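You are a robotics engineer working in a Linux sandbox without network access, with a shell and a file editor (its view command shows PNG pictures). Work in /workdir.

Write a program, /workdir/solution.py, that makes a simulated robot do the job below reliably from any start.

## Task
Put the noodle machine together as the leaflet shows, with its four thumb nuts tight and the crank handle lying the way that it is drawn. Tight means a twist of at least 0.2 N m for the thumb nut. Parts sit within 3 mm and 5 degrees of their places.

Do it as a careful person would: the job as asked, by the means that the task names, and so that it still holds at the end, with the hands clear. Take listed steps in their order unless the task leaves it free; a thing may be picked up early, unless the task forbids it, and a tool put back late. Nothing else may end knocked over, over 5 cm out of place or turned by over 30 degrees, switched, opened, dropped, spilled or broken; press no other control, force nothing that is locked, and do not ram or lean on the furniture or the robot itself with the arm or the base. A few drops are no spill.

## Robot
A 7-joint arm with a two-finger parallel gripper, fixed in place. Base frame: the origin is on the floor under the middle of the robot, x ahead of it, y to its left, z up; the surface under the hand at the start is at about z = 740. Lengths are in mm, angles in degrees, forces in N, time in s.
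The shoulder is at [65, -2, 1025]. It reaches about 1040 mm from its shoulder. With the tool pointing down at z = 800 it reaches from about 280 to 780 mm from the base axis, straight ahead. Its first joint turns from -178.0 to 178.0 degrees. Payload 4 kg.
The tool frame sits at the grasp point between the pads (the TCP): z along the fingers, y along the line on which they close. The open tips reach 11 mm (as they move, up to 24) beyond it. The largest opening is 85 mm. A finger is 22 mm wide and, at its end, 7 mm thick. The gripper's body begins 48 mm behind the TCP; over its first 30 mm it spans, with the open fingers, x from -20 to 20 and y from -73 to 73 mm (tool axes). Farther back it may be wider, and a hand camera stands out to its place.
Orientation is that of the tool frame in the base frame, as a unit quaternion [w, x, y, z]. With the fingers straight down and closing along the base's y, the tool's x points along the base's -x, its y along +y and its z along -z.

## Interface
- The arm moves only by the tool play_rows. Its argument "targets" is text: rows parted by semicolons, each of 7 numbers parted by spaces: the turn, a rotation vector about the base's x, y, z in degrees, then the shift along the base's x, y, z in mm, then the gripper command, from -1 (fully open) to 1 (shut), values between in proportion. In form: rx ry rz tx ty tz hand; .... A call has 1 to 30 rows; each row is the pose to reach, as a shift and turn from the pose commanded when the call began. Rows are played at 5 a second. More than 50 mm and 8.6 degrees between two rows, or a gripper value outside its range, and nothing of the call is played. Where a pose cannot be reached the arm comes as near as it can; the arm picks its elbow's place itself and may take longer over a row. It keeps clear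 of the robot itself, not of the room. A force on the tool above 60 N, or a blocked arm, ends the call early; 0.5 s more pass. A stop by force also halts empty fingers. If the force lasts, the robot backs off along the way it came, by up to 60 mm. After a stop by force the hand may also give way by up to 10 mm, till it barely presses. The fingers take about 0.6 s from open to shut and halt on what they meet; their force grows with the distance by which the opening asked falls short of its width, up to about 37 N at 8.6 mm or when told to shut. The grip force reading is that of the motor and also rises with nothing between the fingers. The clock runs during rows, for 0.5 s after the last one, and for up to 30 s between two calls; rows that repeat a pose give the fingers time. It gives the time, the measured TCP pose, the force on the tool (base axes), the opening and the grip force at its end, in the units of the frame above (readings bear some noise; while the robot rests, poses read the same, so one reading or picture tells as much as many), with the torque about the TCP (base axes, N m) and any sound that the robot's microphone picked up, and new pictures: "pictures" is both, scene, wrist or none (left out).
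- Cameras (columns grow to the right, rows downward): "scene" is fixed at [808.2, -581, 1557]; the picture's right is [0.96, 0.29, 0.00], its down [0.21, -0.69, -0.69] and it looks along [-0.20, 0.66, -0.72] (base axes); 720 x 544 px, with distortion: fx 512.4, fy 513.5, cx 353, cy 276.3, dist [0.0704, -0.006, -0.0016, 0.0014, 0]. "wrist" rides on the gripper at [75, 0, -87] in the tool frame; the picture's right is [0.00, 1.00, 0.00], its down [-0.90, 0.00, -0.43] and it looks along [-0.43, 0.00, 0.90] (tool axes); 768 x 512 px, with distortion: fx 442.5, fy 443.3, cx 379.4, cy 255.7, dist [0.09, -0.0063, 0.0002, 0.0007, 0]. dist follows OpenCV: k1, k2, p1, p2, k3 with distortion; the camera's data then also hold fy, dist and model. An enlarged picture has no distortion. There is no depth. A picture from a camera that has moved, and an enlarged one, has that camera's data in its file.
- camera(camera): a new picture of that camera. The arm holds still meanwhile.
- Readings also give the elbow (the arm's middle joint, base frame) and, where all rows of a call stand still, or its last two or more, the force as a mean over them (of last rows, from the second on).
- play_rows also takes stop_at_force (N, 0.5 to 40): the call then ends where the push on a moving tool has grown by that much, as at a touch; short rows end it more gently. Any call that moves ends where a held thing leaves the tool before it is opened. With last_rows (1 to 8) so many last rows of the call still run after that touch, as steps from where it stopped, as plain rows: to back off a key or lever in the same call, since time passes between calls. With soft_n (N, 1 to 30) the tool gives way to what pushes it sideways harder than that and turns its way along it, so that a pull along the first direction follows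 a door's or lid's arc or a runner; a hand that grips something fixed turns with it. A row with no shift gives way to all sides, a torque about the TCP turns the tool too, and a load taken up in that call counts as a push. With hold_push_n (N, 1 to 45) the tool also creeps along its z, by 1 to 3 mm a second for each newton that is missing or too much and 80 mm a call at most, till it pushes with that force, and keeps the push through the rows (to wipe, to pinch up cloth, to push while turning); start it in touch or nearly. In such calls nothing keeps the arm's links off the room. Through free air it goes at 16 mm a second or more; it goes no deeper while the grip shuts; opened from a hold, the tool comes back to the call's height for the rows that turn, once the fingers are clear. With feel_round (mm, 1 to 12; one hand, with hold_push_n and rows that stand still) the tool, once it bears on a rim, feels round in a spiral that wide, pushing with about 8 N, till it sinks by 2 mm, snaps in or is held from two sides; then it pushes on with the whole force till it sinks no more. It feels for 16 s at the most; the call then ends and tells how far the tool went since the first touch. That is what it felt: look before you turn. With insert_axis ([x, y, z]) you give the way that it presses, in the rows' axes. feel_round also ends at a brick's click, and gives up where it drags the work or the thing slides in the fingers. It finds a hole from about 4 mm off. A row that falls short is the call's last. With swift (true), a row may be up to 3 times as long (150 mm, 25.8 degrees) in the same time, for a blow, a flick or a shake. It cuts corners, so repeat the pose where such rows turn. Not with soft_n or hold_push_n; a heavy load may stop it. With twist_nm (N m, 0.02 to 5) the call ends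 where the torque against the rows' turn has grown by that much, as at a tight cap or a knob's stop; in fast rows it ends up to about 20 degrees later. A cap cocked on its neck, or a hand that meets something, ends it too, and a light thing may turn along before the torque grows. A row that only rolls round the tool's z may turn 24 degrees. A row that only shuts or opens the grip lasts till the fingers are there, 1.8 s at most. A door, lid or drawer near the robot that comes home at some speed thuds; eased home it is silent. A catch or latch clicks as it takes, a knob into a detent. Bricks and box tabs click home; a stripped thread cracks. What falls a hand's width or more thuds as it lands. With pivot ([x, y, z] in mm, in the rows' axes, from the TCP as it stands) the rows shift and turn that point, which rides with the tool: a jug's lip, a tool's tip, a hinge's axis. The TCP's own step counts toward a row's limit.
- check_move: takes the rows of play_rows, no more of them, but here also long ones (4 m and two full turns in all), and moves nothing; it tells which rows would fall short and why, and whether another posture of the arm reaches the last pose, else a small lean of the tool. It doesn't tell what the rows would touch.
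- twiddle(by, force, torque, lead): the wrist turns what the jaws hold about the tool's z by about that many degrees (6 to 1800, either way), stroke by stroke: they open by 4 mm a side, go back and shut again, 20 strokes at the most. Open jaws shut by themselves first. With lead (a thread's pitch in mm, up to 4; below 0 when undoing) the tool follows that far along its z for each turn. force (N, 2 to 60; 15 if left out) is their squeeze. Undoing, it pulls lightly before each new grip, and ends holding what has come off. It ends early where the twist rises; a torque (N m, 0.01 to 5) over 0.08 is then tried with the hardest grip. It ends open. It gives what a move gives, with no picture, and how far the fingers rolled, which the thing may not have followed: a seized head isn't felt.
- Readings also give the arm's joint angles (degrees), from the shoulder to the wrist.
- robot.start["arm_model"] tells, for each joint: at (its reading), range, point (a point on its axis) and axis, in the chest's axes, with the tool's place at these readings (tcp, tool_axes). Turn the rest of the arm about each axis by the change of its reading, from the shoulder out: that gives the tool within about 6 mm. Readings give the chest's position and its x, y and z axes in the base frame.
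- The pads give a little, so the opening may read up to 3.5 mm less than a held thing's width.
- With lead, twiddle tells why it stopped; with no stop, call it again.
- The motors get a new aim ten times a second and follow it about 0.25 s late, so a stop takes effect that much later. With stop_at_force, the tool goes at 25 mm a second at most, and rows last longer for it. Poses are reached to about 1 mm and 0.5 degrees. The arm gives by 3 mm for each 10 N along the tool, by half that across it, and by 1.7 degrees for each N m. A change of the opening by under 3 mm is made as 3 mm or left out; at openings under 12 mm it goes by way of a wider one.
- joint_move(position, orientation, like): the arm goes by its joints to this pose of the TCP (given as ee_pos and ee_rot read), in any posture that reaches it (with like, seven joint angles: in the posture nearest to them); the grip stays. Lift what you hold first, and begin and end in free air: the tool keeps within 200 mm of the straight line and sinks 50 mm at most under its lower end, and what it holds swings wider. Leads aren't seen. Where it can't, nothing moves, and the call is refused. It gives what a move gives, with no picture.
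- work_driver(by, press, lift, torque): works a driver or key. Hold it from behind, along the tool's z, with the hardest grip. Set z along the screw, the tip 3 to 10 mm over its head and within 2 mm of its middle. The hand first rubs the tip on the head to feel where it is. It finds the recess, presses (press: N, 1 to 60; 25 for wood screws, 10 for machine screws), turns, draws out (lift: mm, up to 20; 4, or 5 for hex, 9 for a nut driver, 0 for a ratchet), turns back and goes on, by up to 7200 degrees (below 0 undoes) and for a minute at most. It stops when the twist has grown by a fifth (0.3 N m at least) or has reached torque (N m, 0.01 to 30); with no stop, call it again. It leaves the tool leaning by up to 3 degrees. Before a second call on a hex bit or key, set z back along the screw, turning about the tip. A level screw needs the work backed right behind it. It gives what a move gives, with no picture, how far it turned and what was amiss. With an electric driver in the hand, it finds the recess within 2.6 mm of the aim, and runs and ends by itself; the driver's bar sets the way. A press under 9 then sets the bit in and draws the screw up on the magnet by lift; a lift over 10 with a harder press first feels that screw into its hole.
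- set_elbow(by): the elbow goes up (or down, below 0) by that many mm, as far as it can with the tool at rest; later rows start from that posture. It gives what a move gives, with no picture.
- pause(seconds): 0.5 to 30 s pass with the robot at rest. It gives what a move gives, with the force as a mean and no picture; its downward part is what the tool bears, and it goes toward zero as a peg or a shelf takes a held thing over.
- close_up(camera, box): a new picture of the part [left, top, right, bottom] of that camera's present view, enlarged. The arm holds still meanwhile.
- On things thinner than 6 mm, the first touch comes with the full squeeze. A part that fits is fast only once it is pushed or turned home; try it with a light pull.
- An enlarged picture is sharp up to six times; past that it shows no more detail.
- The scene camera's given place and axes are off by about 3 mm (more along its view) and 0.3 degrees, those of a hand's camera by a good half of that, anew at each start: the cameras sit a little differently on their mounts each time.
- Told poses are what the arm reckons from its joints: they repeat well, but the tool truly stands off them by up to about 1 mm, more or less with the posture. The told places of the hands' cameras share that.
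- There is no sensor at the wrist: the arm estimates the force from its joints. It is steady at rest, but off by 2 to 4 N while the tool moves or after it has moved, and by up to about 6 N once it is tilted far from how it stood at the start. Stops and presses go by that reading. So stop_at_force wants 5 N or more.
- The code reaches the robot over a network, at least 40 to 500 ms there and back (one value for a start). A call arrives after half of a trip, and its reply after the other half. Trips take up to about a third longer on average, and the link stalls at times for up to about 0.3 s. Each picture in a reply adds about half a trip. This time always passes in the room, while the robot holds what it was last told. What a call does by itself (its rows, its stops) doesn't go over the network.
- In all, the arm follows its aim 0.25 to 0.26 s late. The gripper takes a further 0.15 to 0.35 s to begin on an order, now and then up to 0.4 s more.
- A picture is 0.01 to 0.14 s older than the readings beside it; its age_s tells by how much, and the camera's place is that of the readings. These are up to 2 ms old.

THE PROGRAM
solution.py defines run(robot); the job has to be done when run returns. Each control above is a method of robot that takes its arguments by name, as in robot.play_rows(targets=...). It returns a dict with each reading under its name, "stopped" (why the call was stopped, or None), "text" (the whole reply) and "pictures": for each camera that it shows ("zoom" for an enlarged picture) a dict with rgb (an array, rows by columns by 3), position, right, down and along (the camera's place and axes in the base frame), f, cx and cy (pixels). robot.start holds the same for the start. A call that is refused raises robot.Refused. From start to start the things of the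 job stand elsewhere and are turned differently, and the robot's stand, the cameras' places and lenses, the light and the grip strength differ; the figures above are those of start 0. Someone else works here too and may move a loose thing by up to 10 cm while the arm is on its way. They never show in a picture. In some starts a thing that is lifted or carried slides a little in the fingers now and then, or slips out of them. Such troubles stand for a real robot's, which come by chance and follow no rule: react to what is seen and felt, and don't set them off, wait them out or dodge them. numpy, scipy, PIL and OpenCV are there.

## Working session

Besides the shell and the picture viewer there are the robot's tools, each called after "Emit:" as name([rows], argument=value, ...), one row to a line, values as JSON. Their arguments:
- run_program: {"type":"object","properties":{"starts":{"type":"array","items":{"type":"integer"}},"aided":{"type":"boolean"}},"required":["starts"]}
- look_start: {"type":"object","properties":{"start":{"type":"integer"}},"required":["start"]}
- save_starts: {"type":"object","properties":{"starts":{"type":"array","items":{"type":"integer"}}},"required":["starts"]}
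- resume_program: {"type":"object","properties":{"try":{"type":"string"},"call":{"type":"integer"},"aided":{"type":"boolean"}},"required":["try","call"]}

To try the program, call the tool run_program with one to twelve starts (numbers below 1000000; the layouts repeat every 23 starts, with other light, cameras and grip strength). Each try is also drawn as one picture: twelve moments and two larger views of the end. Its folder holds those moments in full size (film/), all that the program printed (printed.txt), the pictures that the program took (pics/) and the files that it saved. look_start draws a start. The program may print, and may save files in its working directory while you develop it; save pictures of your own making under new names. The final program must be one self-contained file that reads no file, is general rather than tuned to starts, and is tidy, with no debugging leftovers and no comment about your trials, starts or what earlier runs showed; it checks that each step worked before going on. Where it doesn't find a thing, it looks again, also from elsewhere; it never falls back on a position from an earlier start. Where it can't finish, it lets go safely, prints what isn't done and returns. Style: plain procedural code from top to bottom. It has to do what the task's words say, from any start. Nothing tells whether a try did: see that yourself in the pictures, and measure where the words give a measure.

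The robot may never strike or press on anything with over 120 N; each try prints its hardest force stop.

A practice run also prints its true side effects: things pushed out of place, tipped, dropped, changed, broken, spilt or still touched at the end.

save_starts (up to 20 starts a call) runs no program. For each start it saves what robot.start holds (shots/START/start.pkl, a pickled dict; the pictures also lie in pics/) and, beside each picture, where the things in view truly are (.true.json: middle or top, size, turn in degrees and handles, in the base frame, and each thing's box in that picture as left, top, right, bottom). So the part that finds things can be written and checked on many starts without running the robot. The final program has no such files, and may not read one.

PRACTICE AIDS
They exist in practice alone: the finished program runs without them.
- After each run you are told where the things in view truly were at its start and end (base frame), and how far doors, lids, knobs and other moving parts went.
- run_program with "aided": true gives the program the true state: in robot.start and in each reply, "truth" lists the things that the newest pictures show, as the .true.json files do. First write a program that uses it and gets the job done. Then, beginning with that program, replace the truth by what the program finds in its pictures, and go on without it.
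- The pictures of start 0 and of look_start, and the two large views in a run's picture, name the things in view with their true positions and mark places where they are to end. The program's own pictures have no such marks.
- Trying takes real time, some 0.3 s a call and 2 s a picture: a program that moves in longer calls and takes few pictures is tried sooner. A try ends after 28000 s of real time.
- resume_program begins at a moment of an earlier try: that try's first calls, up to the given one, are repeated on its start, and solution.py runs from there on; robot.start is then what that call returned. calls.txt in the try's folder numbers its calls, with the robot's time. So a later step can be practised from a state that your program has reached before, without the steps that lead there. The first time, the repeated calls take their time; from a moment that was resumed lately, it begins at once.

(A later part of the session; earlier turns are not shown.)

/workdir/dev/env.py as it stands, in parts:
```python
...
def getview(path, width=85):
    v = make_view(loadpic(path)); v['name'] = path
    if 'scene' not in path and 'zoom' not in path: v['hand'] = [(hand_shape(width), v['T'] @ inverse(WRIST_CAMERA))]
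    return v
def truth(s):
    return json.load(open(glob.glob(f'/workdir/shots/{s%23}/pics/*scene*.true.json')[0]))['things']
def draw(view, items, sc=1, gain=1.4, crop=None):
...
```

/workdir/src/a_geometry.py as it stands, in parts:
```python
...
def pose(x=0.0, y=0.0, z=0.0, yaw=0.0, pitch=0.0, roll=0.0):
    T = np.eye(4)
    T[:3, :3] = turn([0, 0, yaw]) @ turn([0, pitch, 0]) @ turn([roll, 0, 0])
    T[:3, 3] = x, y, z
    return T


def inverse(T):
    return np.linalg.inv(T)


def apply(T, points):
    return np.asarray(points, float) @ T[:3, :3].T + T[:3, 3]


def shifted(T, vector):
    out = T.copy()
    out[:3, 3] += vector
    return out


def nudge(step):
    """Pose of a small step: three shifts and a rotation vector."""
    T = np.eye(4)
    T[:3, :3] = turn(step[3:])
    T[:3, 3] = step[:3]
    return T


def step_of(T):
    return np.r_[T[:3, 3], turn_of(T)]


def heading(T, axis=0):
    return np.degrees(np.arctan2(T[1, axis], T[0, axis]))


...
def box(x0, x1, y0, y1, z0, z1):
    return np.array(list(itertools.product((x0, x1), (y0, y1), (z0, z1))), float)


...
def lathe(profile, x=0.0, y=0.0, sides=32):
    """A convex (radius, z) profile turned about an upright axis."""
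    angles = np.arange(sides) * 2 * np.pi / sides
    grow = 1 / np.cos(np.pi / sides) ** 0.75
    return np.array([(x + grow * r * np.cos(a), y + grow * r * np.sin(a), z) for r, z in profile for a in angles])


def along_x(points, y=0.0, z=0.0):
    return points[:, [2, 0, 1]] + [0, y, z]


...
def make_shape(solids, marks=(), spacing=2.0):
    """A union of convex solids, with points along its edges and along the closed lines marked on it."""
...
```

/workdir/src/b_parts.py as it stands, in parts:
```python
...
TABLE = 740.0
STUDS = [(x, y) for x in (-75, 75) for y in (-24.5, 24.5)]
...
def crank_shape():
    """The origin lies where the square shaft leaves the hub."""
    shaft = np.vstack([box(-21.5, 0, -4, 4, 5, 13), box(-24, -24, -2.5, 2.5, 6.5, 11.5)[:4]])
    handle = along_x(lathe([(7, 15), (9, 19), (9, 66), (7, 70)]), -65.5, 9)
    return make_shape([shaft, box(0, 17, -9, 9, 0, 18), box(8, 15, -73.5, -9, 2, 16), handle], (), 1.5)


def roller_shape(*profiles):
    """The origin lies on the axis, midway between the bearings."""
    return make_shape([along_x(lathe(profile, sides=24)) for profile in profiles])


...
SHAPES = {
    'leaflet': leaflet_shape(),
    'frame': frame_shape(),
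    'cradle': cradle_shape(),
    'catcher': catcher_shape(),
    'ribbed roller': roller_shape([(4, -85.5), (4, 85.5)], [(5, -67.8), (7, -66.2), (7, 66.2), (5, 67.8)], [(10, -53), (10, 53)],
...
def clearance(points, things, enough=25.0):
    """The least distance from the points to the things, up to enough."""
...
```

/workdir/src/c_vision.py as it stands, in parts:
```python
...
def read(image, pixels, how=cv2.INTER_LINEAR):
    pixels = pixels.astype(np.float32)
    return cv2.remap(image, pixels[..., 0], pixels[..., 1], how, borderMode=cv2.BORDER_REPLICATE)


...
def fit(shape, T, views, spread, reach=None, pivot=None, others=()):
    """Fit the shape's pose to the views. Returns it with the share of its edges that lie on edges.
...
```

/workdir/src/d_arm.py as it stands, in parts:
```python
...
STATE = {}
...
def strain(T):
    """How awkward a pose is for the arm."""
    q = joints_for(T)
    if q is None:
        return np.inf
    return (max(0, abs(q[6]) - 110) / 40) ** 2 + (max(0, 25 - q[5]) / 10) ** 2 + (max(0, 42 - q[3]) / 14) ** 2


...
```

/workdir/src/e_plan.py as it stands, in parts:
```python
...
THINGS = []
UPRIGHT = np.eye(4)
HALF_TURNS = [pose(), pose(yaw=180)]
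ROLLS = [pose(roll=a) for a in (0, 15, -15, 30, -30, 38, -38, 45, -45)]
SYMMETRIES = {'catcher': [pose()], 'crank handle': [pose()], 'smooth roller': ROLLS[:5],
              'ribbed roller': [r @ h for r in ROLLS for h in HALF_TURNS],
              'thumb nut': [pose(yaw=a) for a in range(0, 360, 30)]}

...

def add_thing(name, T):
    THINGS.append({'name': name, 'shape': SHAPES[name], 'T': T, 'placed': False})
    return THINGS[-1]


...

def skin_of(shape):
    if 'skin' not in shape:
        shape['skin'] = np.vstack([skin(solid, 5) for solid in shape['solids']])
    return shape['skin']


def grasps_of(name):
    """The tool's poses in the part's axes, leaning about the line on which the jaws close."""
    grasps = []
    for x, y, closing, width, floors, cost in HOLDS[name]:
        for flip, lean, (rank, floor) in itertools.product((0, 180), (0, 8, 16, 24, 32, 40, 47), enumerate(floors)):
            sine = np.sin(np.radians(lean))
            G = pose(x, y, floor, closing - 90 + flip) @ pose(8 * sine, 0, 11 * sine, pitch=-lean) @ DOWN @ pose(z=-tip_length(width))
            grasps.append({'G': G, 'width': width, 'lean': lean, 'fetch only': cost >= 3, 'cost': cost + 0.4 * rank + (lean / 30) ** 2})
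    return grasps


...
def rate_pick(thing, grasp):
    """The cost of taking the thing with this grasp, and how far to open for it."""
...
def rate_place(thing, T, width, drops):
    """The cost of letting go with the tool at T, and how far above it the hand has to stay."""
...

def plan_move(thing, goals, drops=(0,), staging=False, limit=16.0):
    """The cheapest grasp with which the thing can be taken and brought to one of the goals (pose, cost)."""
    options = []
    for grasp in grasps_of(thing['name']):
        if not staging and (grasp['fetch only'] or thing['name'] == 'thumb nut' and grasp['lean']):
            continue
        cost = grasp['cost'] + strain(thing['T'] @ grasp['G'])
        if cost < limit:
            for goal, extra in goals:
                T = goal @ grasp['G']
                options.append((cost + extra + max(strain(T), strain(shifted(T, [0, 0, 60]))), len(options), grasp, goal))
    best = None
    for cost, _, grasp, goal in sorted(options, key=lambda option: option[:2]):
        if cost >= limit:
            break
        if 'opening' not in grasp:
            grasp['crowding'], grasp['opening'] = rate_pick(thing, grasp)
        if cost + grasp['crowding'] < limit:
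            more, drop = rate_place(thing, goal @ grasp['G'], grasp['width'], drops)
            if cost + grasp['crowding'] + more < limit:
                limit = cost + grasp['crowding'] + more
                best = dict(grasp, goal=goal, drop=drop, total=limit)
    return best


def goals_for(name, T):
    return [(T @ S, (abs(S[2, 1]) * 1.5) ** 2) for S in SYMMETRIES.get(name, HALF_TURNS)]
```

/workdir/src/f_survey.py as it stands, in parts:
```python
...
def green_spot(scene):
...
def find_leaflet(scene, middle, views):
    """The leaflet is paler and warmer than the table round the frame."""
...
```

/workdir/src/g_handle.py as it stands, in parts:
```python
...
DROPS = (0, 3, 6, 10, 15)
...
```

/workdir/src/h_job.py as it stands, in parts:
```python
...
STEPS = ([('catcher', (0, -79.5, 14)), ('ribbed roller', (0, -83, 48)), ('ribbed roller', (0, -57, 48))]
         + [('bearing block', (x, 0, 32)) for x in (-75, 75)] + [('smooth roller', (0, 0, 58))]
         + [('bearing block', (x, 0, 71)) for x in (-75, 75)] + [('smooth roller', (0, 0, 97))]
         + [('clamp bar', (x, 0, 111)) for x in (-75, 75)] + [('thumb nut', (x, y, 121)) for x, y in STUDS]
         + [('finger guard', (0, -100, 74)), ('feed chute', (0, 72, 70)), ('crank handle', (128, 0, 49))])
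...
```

```bash
cd /workdir && python3 - <<'E'
p='src/b_parts.py'; s=open(p).read()
old=s[s.index("    shaft = np.vstack([box(-21.5"):s.index("def roller_shape")]
s=s.replace(old,'''    shaft = np.vstack([box(-23, 0, -4, 4, 5, 13), box(-25.5, -25.5, -2.5, 2.5, 6.5, 11.5)[:4]])
    handle = along_x(lathe([(7, 15), (9, 19), (9, 66), (7, 70)]), -65, 9)
    return make_shape([shaft, box(0, 17, -9, 9, 0.8, 17.2), box(8, 15, -73, -9, 2.8, 15.2), handle], (), 1.5)


''')
open(p,'w').write(s)
E
cat > /tmp/c2.py <<'E'
exec(open('/workdir/dev/env.py').read())
CE=nudge([-0.6,0.7,-0.3,-0.06,-0.08,-0.17])
F=pose(573.9,242.8,740,-44.2)
for n,w,T0 in (('013_start0/pics/476',85,pose(705,70,740,-50)),('013_start0/pics/501',14,pose(692,100,740,-49)@pose(-23,32.5)),('013_start0/pics/494',8,F@pose(157,0,51)),('014_start0/pics/504',8,F@pose(128.5,0,49)),('014_start0/pics/509',8,F@pose(128.5,0,49)),('014_start0/pics/511',14,F@pose(128.5,0,49)),('014_start0/pics/513',14,F@pose(128.5,0,49))):
    v=getview(f'runs/{n}_wrist.png',w); v['T']=v['told']@CE
    Ff,sf=fit(SHAPES['frame'],F,[v],[2,2,1,.001,.001,1],[3,3,0,0,0,1],others=[(SHAPES['crank handle'],T0)])
    T,s=fit(SHAPES['crank handle'],T0,[v],[5,5,5,3,3,3],[4,4,0,4,0,2],others=[(SHAPES['frame'],Ff)])
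    print(n,np.round(step_of(inverse(T0)@T),2),round(s,2),np.round(step_of(inverse(F)@Ff),2),round(sf,2), np.round(step_of(inverse(Ff)@T@pose(0,0,9)),2))
E
python3 /tmp/c2.py
```

```text
013_start0/pics/476 [ 0.24 -0.42 -2.12 -0.07 -0.6  -0.31] 0.52 [ 0.02 -0.09 -0.32 -0.    0.    0.02] 0.47 [214.53 -32.89   7.19  -0.1   -0.6   -6.14]
013_start0/pics/501 [ 1.66  0.   -3.68 -0.11 -1.81 -0.77] 0.53 [ 0.01 -0.38 -0.82 -0.    0.    0.08] 0.28 [165.41  14.32   6.15  -0.19  -1.8   -5.65]
013_start0/pics/494 [-0.12 -0.29 -2.2  -0.58 -0.33  0.24] 0.64 [-0.13 -0.44 -0.78 -0.    0.    0.15] 0.45 [156.96  -0.19  58.58  -0.58  -0.33   0.09]
014_start0/pics/504 [ 0.38 -0.85 -4.39 -0.    0.11 -0.29] 0.68 [ 0.47 -0.21 -0.35  0.   -0.    0.06] 0.39 [128.42  -0.76  53.96  -0.     0.11  -0.34]
014_start0/pics/509 [ 0.5  -0.78 -4.12 -0.37  0.45 -0.7 ] 0.68 [ 0.72  0.06 -0.12  0.   -0.    0.02] 0.4 [128.36  -0.83  54.01  -0.37   0.45  -0.72]
014_start0/pics/511 [-0.02 -1.07 -6.12 -1.14  1.23  0.21] 0.64 [ 0.59  0.17 -0.3   0.   -0.   -0.03] 0.39 [128.08  -1.    52.18  -1.14   1.23   0.24]
014_start0/pics/513 [-0.39 -0.63 -2.56  1.91  0.76  0.47] 0.59 [-0.15 -0.86 -1.06  0.    0.    0.43] 0.27 [128.38  -1.03  56.49   1.91   0.76   0.04]
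```

```bash
cd /workdir && sed -i 's/box(0, 17, -9, 9, 0.8, 17.2), box(8, 15, -73, -9, 2.8, 15.2)/box(0.2, 16.8, -8.75, 8.75, 0.6, 17.4), box(8.15, 14.85, -72.5, -8.75, 2.6, 15.4)/; s/shaft = np.vstack(\[box(-23, 0, -4, 4, 5, 13)/shaft = np.vstack([box(-23, 0.2, -3.9, 3.9, 5.1, 12.9)/' src/b_parts.py && python3 /tmp/c2.py
```

```text
013_start0/pics/476 [ 0.07 -0.49 -2.14 -0.65 -0.09 -0.25] 0.6 [ 0.02 -0.09 -0.32 -0.    0.    0.02] 0.47 [214.44 -32.86   7.18  -0.65  -0.06  -6.07]
013_start0/pics/501 [ 1.42 -0.05 -2.08  0.11 -1.   -0.79] 0.54 [ 0.01 -0.38 -0.82 -0.    0.    0.08] 0.28 [165.29  14.24   7.74   0.06  -1.01  -5.67]
013_start0/pics/494 [ 0.1  -0.03 -0.75  0.18 -1.26  0.32] 0.65 [-0.13 -0.44 -0.78 -0.    0.    0.15] 0.45 [157.03  -0.05  60.03   0.18  -1.26   0.17]
014_start0/pics/504 [ 0.53 -0.21 -1.53  1.64 -0.31 -0.36] 0.69 [ 0.49 -0.24 -0.33  0.   -0.    0.08] 0.41 [128.49  -0.41  56.79   1.64  -0.31  -0.44]
014_start0/pics/509 [ 0.43 -0.57 -2.88  0.11 -0.47 -0.39] 0.65 [ 0.7   0.06 -0.14  0.   -0.    0.02] 0.41 [128.15  -0.7   55.26   0.11  -0.47  -0.41]
014_start0/pics/511 [ 1.37  0.09 -4.05  2.24 -1.36 -0.14] 0.65 [ 0.57  0.16 -0.33  0.   -0.   -0.02] 0.39 [129.08  -0.37  54.26   2.24  -1.36  -0.11]
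014_start0/pics/513 [-0.28 -0.68 -2.82  0.34  2.84  0.17] 0.63 [-0.15 -0.86 -1.06  0.    0.    0.43] 0.27 [128.81  -0.84  56.23   0.35   2.84  -0.26]
```

```bash
cd /workdir && cp -r src /tmp/src_v1 && python3 - <<'E'
p='src/e_plan.py'; s=open(p).read()
old=s[s.index("def add_thing"):s.index("def skin_of")]
s=s.replace(old,'''def add_thing(name, T=None, on=None):
    """List a thing; until it has a pose it counts as lost. What lies on another thing goes where that goes."""
    THINGS.append({'name': name, 'shape': SHAPES[name], 'T': T, 'on': on, 'lost': T is None})
    return THINGS[-1]


def move_thing(thing, T):
    for other in THINGS:
        if other['on'] is thing:
            other.update(T=T @ inverse(thing['T']) @ other['T'], lost=False)
    thing.update(T=T, lost=False)


def lose(thing):
    for other in THINGS:
        other['lost'] |= other is thing or other['on'] is thing


def named(name):
    return [thing for thing in THINGS if thing['name'] == name]


def obstacles(*left_out):
    left_out += (STATE['held'],)
    return [(t['shape'], t['T']) for t in THINGS if not t['lost'] and not any(t is other for other in left_out)]


''')
s+='''

def outline_cells(points):
    return cv2.convexHull(np.rint((points[:, :2] + 1200) / 4).astype(np.int32))


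def free_spots(thing, rest):
    """Poses (with a cost) in which the part would stand free among the job's things, within easy reach."""
    inside, free = np.zeros((600, 600), np.uint8), np.ones((600, 600), np.uint8)
    cv2.fillConvexPoly(inside, outline_cells(STATE['work area']), 1)
    for shape, T in obstacles(thing):
        cv2.fillConvexPoly(free, outline_cells(apply(T, np.vstack(shape['solids']))), 0)
    gaps = 4 * cv2.distanceTransform(free, cv2.DIST_L2, 3) * inside
    rows, columns = 4 * np.array(np.nonzero(inside[::4, ::4]))
    radius = np.hypot(4 * columns - 1200 - STATE['shoulder'][0], 4 * rows - 1200 - STATE['shoulder'][1])
    rows, columns = rows[(radius > 330) & (radius < 760)], columns[(radius > 330) & (radius < 760)]
    spots = []
    for yaw in range(0, 360, 20):
        T = pose(yaw=yaw) @ rest
        T[:2, 3] -= apply(T, thing['shape']['middle'])[:2]
        cells = np.unique(np.rint(apply(T, skin_of(thing['shape']))[:, :2] / 4).astype(int), axis=0)
        gap = gaps[rows[:, None] + cells[:, 1], columns[:, None] + cells[:, 0]].min(1)
        places = np.c_[4 * columns - 1200, 4 * rows - 1200, np.full(len(rows), TABLE)]
        costs = (np.maximum(50 - gap, 0) / 22) ** 2 + np.linalg.norm(places[:, :2] - thing['T'][:2, 3], axis=1) / 400
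        spots.append([(shifted(T, places[i]), costs[i]) for i in np.argsort(costs)[:150] if gap[i] >= 10])
    return spots


def plan_staging(thing, goals, limit):
    """A move to a free spot from which the part can then go to one of the goals."""
    usable = []
    for grasp in grasps_of(thing['name']):
        if grasp['direct']:
            cost, goal = min(((extra + arrival_strain(goal @ grasp['G']), goal) for goal, extra in goals), key=lambda c: c[0])
            if cost + grasp['cost'] < limit:
                usable.append((cost + grasp['cost'] + rate_place(thing, goal @ grasp['G'], grasp['width'], DROPS)[0], grasp['G']))
    usable = sorted(usable, key=lambda u: u[0])[:8]
    spots = []
    for same_yaw in free_spots(thing, UPRIGHT) if usable else []:
        rated = [(T, extra + min(cost + strain(T @ G) for cost, G in usable)) for T, extra in same_yaw]
        spots += [spot for spot in sorted(rated, key=lambda spot: spot[1])[:12:3] if spot[1] < limit]
    for _ in range(6):
        plan = plan_move(thing, spots, True, limit + 10)
        if plan is None or plan_move(dict(thing, T=plan['goal'], same=thing), goals, False, limit):
            return plan
        spots = [spot for spot in spots if spot[0] is not plan['goal']]
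    return None
'''
s=s.replace("'fetch only': cost >= 3, 'cost': cost + 0.4 * rank + (lean / 30) ** 2})","'cost': cost + 0.4 * rank + (lean / 30) ** 2,\n                           'direct': cost < 3 and not (name == 'thumb nut' and lean)})")
old=s[s.index("def plan_move"):s.index("def goals_for")]
s=s.replace(old,'''def arrival_strain(T):
    return max(strain(T), strain(shifted(T, [0, 0, 60])))


def plan_move(thing, goals, staging, limit):
    """The cheapest grasp with which the thing can be taken and brought to one of the goals (pose, cost)."""
    options = []
    for grasp in grasps_of(thing['name']):
        cost = grasp['cost'] + strain(thing['T'] @ grasp['G']) if staging or grasp['direct'] else np.inf
        if cost < limit:
            options += [(cost + extra + arrival_strain(goal @ grasp['G']), grasp, goal) for goal, extra in goals]
    best = None
    for cost, grasp, goal in sorted(options, key=lambda option: option[0]):
        if cost >= limit:
            break
        if 'opening' not in grasp:
            grasp['crowding'], grasp['opening'] = rate_pick(thing, grasp)
        if cost + grasp['crowding'] < limit:
            more, drop = rate_place(thing, goal @ grasp['G'], grasp['width'], DROPS[:1] if staging else DROPS)
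            if cost + grasp['crowding'] + more < limit:
                limit = cost + grasp['crowding'] + more
                best = dict(grasp, goal=goal, drop=drop, total=limit, staging=staging)
    return best


''')
s=s.replace("UPRIGHT = np.eye(4)\n","UPRIGHT = np.eye(4)\nDROPS = (0, 3, 6, 10, 15)\n")
s=s.replace('''        if plan is None or plan_move(dict(thing, T=plan['goal'], same=thing), goals, False, limit):
            return plan
''','''        if plan is None:
            return None
        was, thing['T'] = thing['T'], plan['goal']
        onward = plan_move(thing, goals, False, limit)
        thing['T'] = was
        if onward:
            return plan
''')
s+='''

def choose_move(things, goals):
    """Which of the things to take, and how: straight to a goal where that goes well, else by way of a free spot."""
    plans = [(plan_move(thing, goals, False, 16.0), thing) for thing in things]
    plan, thing = min(plans, key=lambda p: p[0]['total'] if p[0] else np.inf)
    if plan is None or plan['total'] > 9:
        for other in things:
            staged = plan_staging(other, goals, plan['total'] - 4 if plan else 16.0)
            if staged:
                return other, staged
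    return thing, plan
'''
open(p,'w').write(s)
E
cat > /tmp/t7.py <<'E'
exec(open('/workdir/dev/env.py').read())
STATE.update(shoulder=np.array([60,0,1025.]),held=None)
W=pickle.load(open('/tmp/worlds.pkl','rb'))
for s in map(int,sys.argv[1:]):
    THINGS.clear()
    for n,T in W[s]: add_thing(n,T)
    Fr=named('frame')[0]; out=[]; t0=time.time()
    STATE['work area']=np.vstack([apply(t['T'],np.vstack(t['shape']['solids'])) for t in THINGS if t['name']!='leaflet'])
    nut=named('thumb nut')[0]; nutT=nut['T']
    for name,p in STEPS:
        if name=='thumb nut':
            nut.update(T=nutT,on=None)
        for k in range(3):
            t,pl=choose_move([t for t in named(name) if t['on'] is not Fr],goals_for(name,Fr['T']@pose(*p)))
            if pl is None: out.append(name.split()[-1].upper()); break
            out.append('%s%s:%.0f/L%d/d%d'%('STAGE ' if pl['staging'] else '',name.split()[-1][:3],pl['total'],pl['lean'],pl['drop']))
            t['T']=pl['goal']
            if not pl['staging']: break
        t.update(T=Fr['T']@pose(*p),on=Fr)
    print(s,' '.join(out).replace('/L0','').replace('/d0',''),'%.0fs'%(time.time()-t0),flush=True)
E
export OMP_NUM_THREADS=1 OPENBLAS_NUM_THREADS=1; (python3 /tmp/t7.py 14 18 13 3 > /tmp/t7a.txt 2>&1 & python3 /tmp/t7.py 16 11 22 21 > /tmp/t7b.txt 2>&1; wait); cat /tmp/t7a.txt /tmp/t7b.txt
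```

```text
14 CATCHER rol:0 rol:6/d15 blo:1 blo:6/d15 rol:0 blo:0/L8 blo:0/L8 rol:0 bar:0/L8 bar:0/L8 nut:1 nut:1 nut:1 nut:1 gua:0/L16 chu:2/L16 han:0/L16 34s
18 STAGE cat:6/L16 cat:7/L8/d10 rol:0 rol:4/d10 blo:1 blo:6/L8/d15 ROLLER blo:0/L8 blo:1/L16 ROLLER bar:0/L8 bar:0/L8 STAGE nut:0/L8 nut:0 STAGE nut:0/L8 nut:0 STAGE nut:0/L8 nut:0 STAGE nut:0/L8 nut:0 gua:0 STAGE chu:4/L32 chu:2/L8 han:1/L16 65s
13 cat:0/L16 rol:0 rol:6/L8/d15 blo:1 blo:6/d15 rol:0 blo:0 STAGE blo:1/L16 blo:0/L8 rol:0 bar:0/L8 bar:0/L8 nut:0 nut:0 nut:0 nut:0 gua:1/L24 chu:3/L24 han:0/L16 28s
3 cat:0 rol:0 rol:4/d10 blo:1 blo:6/d15 rol:0 blo:0 blo:0 rol:0 bar:0/L8 bar:1 STAGE nut:1/L16 nut:0 STAGE nut:1/L16 nut:0 STAGE nut:1/L16 nut:0 STAGE nut:1/L16 nut:0 gua:1/L24 chu:2/L8 STAGE han:1 han:1/L16 48s
16 CATCHER rol:0 rol:5/L8/d10 blo:1 blo:6/d15 rol:0 blo:0 blo:0 rol:0 bar:0/L8 bar:3/L16/d6 nut:1 nut:0 nut:0 nut:0 gua:2/L40 chu:3/L16 han:4/L8/d6 32s
11 cat:1/L24 rol:0 rol:4/d10 blo:1 blo:6/d15 rol:0 blo:0 STAGE blo:1/L8 blo:0 rol:0 bar:0/L8 bar:1/L16 nut:0 nut:0 nut:0 nut:0 gua:0/L16 STAGE chu:5/L40 chu:2/L8 han:0/L16 49s
22 cat:0 rol:0 rol:6/d15 blo:1 blo:6/d15 rol:0 blo:0/L8 STAGE blo:2/L16 blo:0/L8 rol:0 bar:0/L8 bar:0/L8 nut:0 nut:0 nut:0 nut:2 gua:1/L24 chu:6/L32 han:2/L8/d3 27s
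21 cat:1/L24 rol:0 rol:4/d10 blo:1 blo:6/L8/d15 rol:0 blo:0 blo:0/L16 rol:0 bar:0/L8 bar:1/L16 nut:0 nut:0 NUT NUT gua:0/L8 STAGE chu:5/L47 chu:2/L8 HANDLE 45s
```

```bash
cd /workdir && cat > dev/top.py <<'E'
def top_view(things, size=600, extra=()):
    im=np.full((size,size,3),255,np.uint8); k=size/1500
    px=lambda p: np.int32(np.c_[(750-np.atleast_2d(p)[:,1])*k,(1250-np.atleast_2d(p)[:,0])*k])
    for r in (330,715): cv2.circle(im,tuple(px([60,0])[0].tolist()),int(r*k),(200,200,200),1)
    for n,T in list(things)+list(extra):
        col={'frame':(0,140,0),'leaflet':(200,160,0),'cradle':(150,100,50)}.get(n,(200,0,0))
        for sol in SHAPES[n]['solids']: cv2.polylines(im,[cv2.convexHull(px(apply(T,sol)))],True,col,1)
    return im
E
cat > /tmp/t8.py <<'E'
exec(open('/workdir/dev/env.py').read()); exec(open('/workdir/dev/top.py').read())
W=pickle.load(open('/tmp/worlds.pkl','rb'))
ims=[]
for s in (14,16,18,21):
    im=top_view(W[s],750); cv2.putText(im,str(s),(10,30),0,1,(0,0,0),2); ims.append(im[:620])
cv2.imwrite('/tmp/m.png',np.vstack([np.hstack(ims[:2]),np.hstack(ims[2:])])[...,::-1])
for s in range(23):
    F=[T for n,T in W[s] if n=='frame'][0]
    print(s,round(heading(F)),[int(np.hypot(*(apply(F,[x,y,0])[:2]-[60,0]))) for x,y in STUDS], [ (round(t['yaw']),) for t in truth(s) if 'roller' in t['name']])
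E
python3 /tmp/t8.py
```

```text
0 -44 [522, 570, 577, 621] [(43,), (-138,), (43,), (-138,)]
1 -53 [589, 638, 605, 653] [(48,), (-133,), (48,), (-133,)]
2 -41 [560, 609, 586, 633] [(46,), (-135,), (46,), (-135,)]
3 -45 [533, 580, 512, 561] [(44,), (-137,), (44,), (-137,)]
4 -45 [563, 612, 583, 631] [(34,), (-147,), (34,), (-147,)]
5 -45 [515, 564, 551, 597] [(34,), (-147,), (34,), (-147,)]
6 -46 [535, 583, 568, 614] [(37,), (-144,), (37,), (-144,)]
7 -45 [515, 564, 551, 597] [(47,), (-134,), (47,), (-134,)]
8 -45 [576, 624, 607, 653] [(47,), (-134,), (47,), (-134,)]
9 -45 [522, 570, 571, 615] [(33,), (-148,), (33,), (-148,)]
10 -45 [614, 663, 621, 669] [(51,), (-130,), (51,), (-130,)]
11 -45 [535, 582, 595, 638] [(45,), (-136,), (45,), (-136,)]
12 -54 [649, 696, 624, 673] [(35,), (-146,), (35,), (-146,)]
13 -43 [588, 637, 597, 646] [(42,), (-139,), (42,), (-139,)]
14 -43 [590, 639, 617, 663] [(50,), (-131,), (50,), (-131,)]
15 -46 [570, 619, 569, 618] [(46,), (-135,), (46,), (-135,)]
16 136 [675, 628, 651, 602] [(38,), (-144,), (38,), (-144,)]
17 -45 [563, 612, 583, 631] [(49,), (-132,), (49,), (-132,)]
18 -45 [535, 582, 595, 638] [(48,), (-133,), (48,), (-133,)]
19 -48 [528, 577, 534, 582] [(53,), (-128,), (53,), (-128,)]
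20 -40 [495, 544, 515, 562] [(48,), (-134,), (48,), (-134,)]
21 46 [562, 543, 700, 685] [(46,), (-135,), (46,), (-135,)]
22 -88 [612, 661, 635, 682] [(1,), (-180,), (1,), (-180,)]
```

View /tmp/m.png

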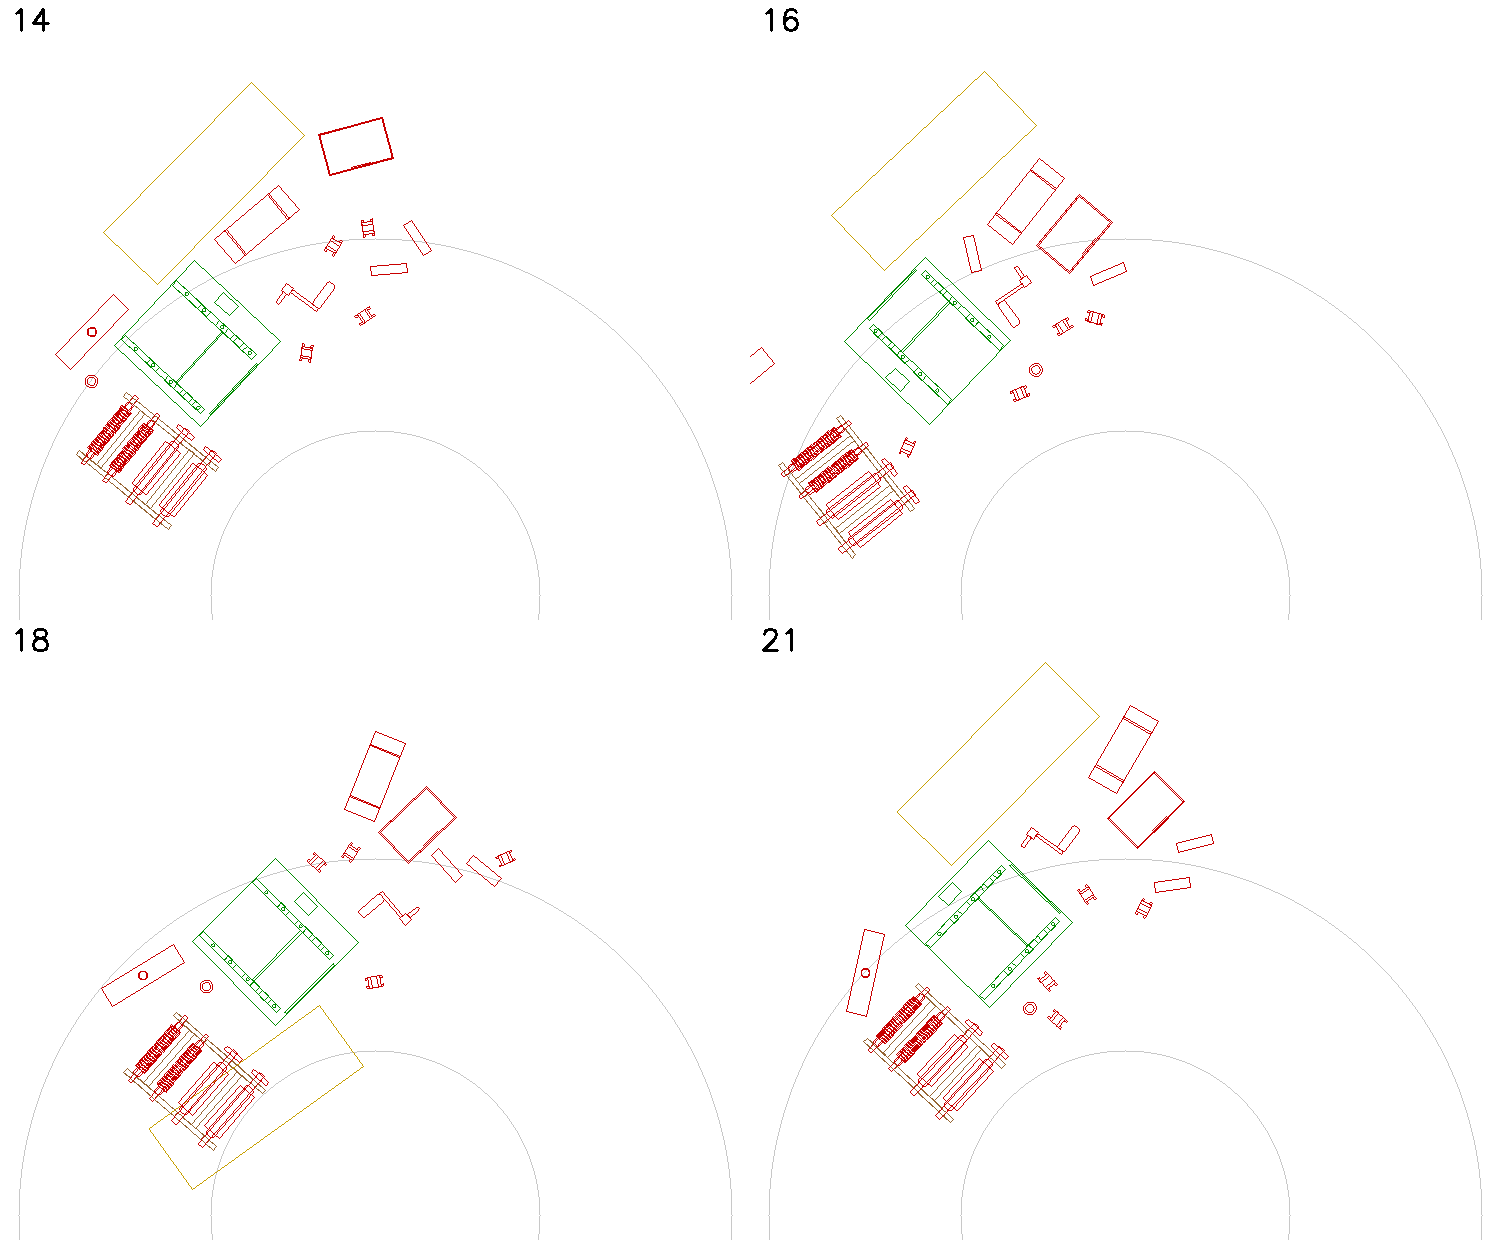

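```bash
cd /workdir && cat > /tmp/t9.py <<'E'
exec(open('/workdir/dev/env.py').read())
STATE.update(shoulder=np.array([60,0,1025.]),held=None)
note=lambda *a: None
W=pickle.load(open('/tmp/worlds.pkl','rb'))
for s in range(23):
    scene=getview(glob.glob(f'shots/{s}/pics/*scene.png')[0]); F=[T for n,T in W[s] if n=='frame'][0]
    L=find_leaflet(scene,green_spot(scene),[scene])
    W[s]=[(n,L if n=='leaflet' else T) for n,T in W[s]]
    print(s,np.round(step_of(inverse(F)@L)), round(clearance(apply(F@pose(128+31,0,49),skin_of(SHAPES['crank handle'])),[(SHAPES['leaflet'],L)],200)))
    if s==21:
        im=draw(scene,[(SHAPES['leaflet'],L),(SHAPES['frame'],F),(SHAPES['crank handle'],F@pose(128,0,49))],3,crop=40); cv2.imwrite('/tmp/m.png',im[...,::-1])
pickle.dump(W,open('/tmp/worlds.pkl','wb'))
E
python3 /tmp/t9.py
```

```text
0 [248. 136.   1.  -0.   0.  -2.] 136
1 [184. 166.   0.  -0.   0.   7.] 157
2 [275. 150.   2.   0.   0.  -5.] 153
3 [261. 139.   1.  -0.  -0.  -1.] 139
4 [185. 147.   0.   0.  -0.  -4.] 145
5 [255. 179.   1.  -0.  -0.  -1.] 173
6 [304. 147.  -0.   0.   0.   0.] 144
7 [177. 161.   1.  -0.   0.   2.] 156
8 [200. 138.   0.  -0.   0.   1.] 136
9 [221. 158.  -1.   0.  -0.   0.] 154
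10 [284. 156.   2.  -0.   0.  -1.] 153
11 [225. 167.   1.   0.   0.   1.] 160
12 [224. 188.   0.  -0.   0.   9.] 168
13 [244. 168.   1.  -0.   0.   4.] 157
14 [   5. -533.   -0.   -0.    0.  -47.] 200
15 [244. 172.   1.   0.  -0.   2.] 163
16 [-247. -174.    0.    0.    0.  178.] 189
17 [194. 142.   2.  -0.   0.   0.] 139
18 [208. 178.   1.  -0.   0.   1.] 169
19 [199. 172.   1.  -0.   0.   5.] 162
20 [333. 119.  -0.   0.   0.  -3.] 127
21 [ 159. -249.    0.    0.   -0.  -90.] -1
22 [270. 134.   0.  -0.   0.   2.] 131
```

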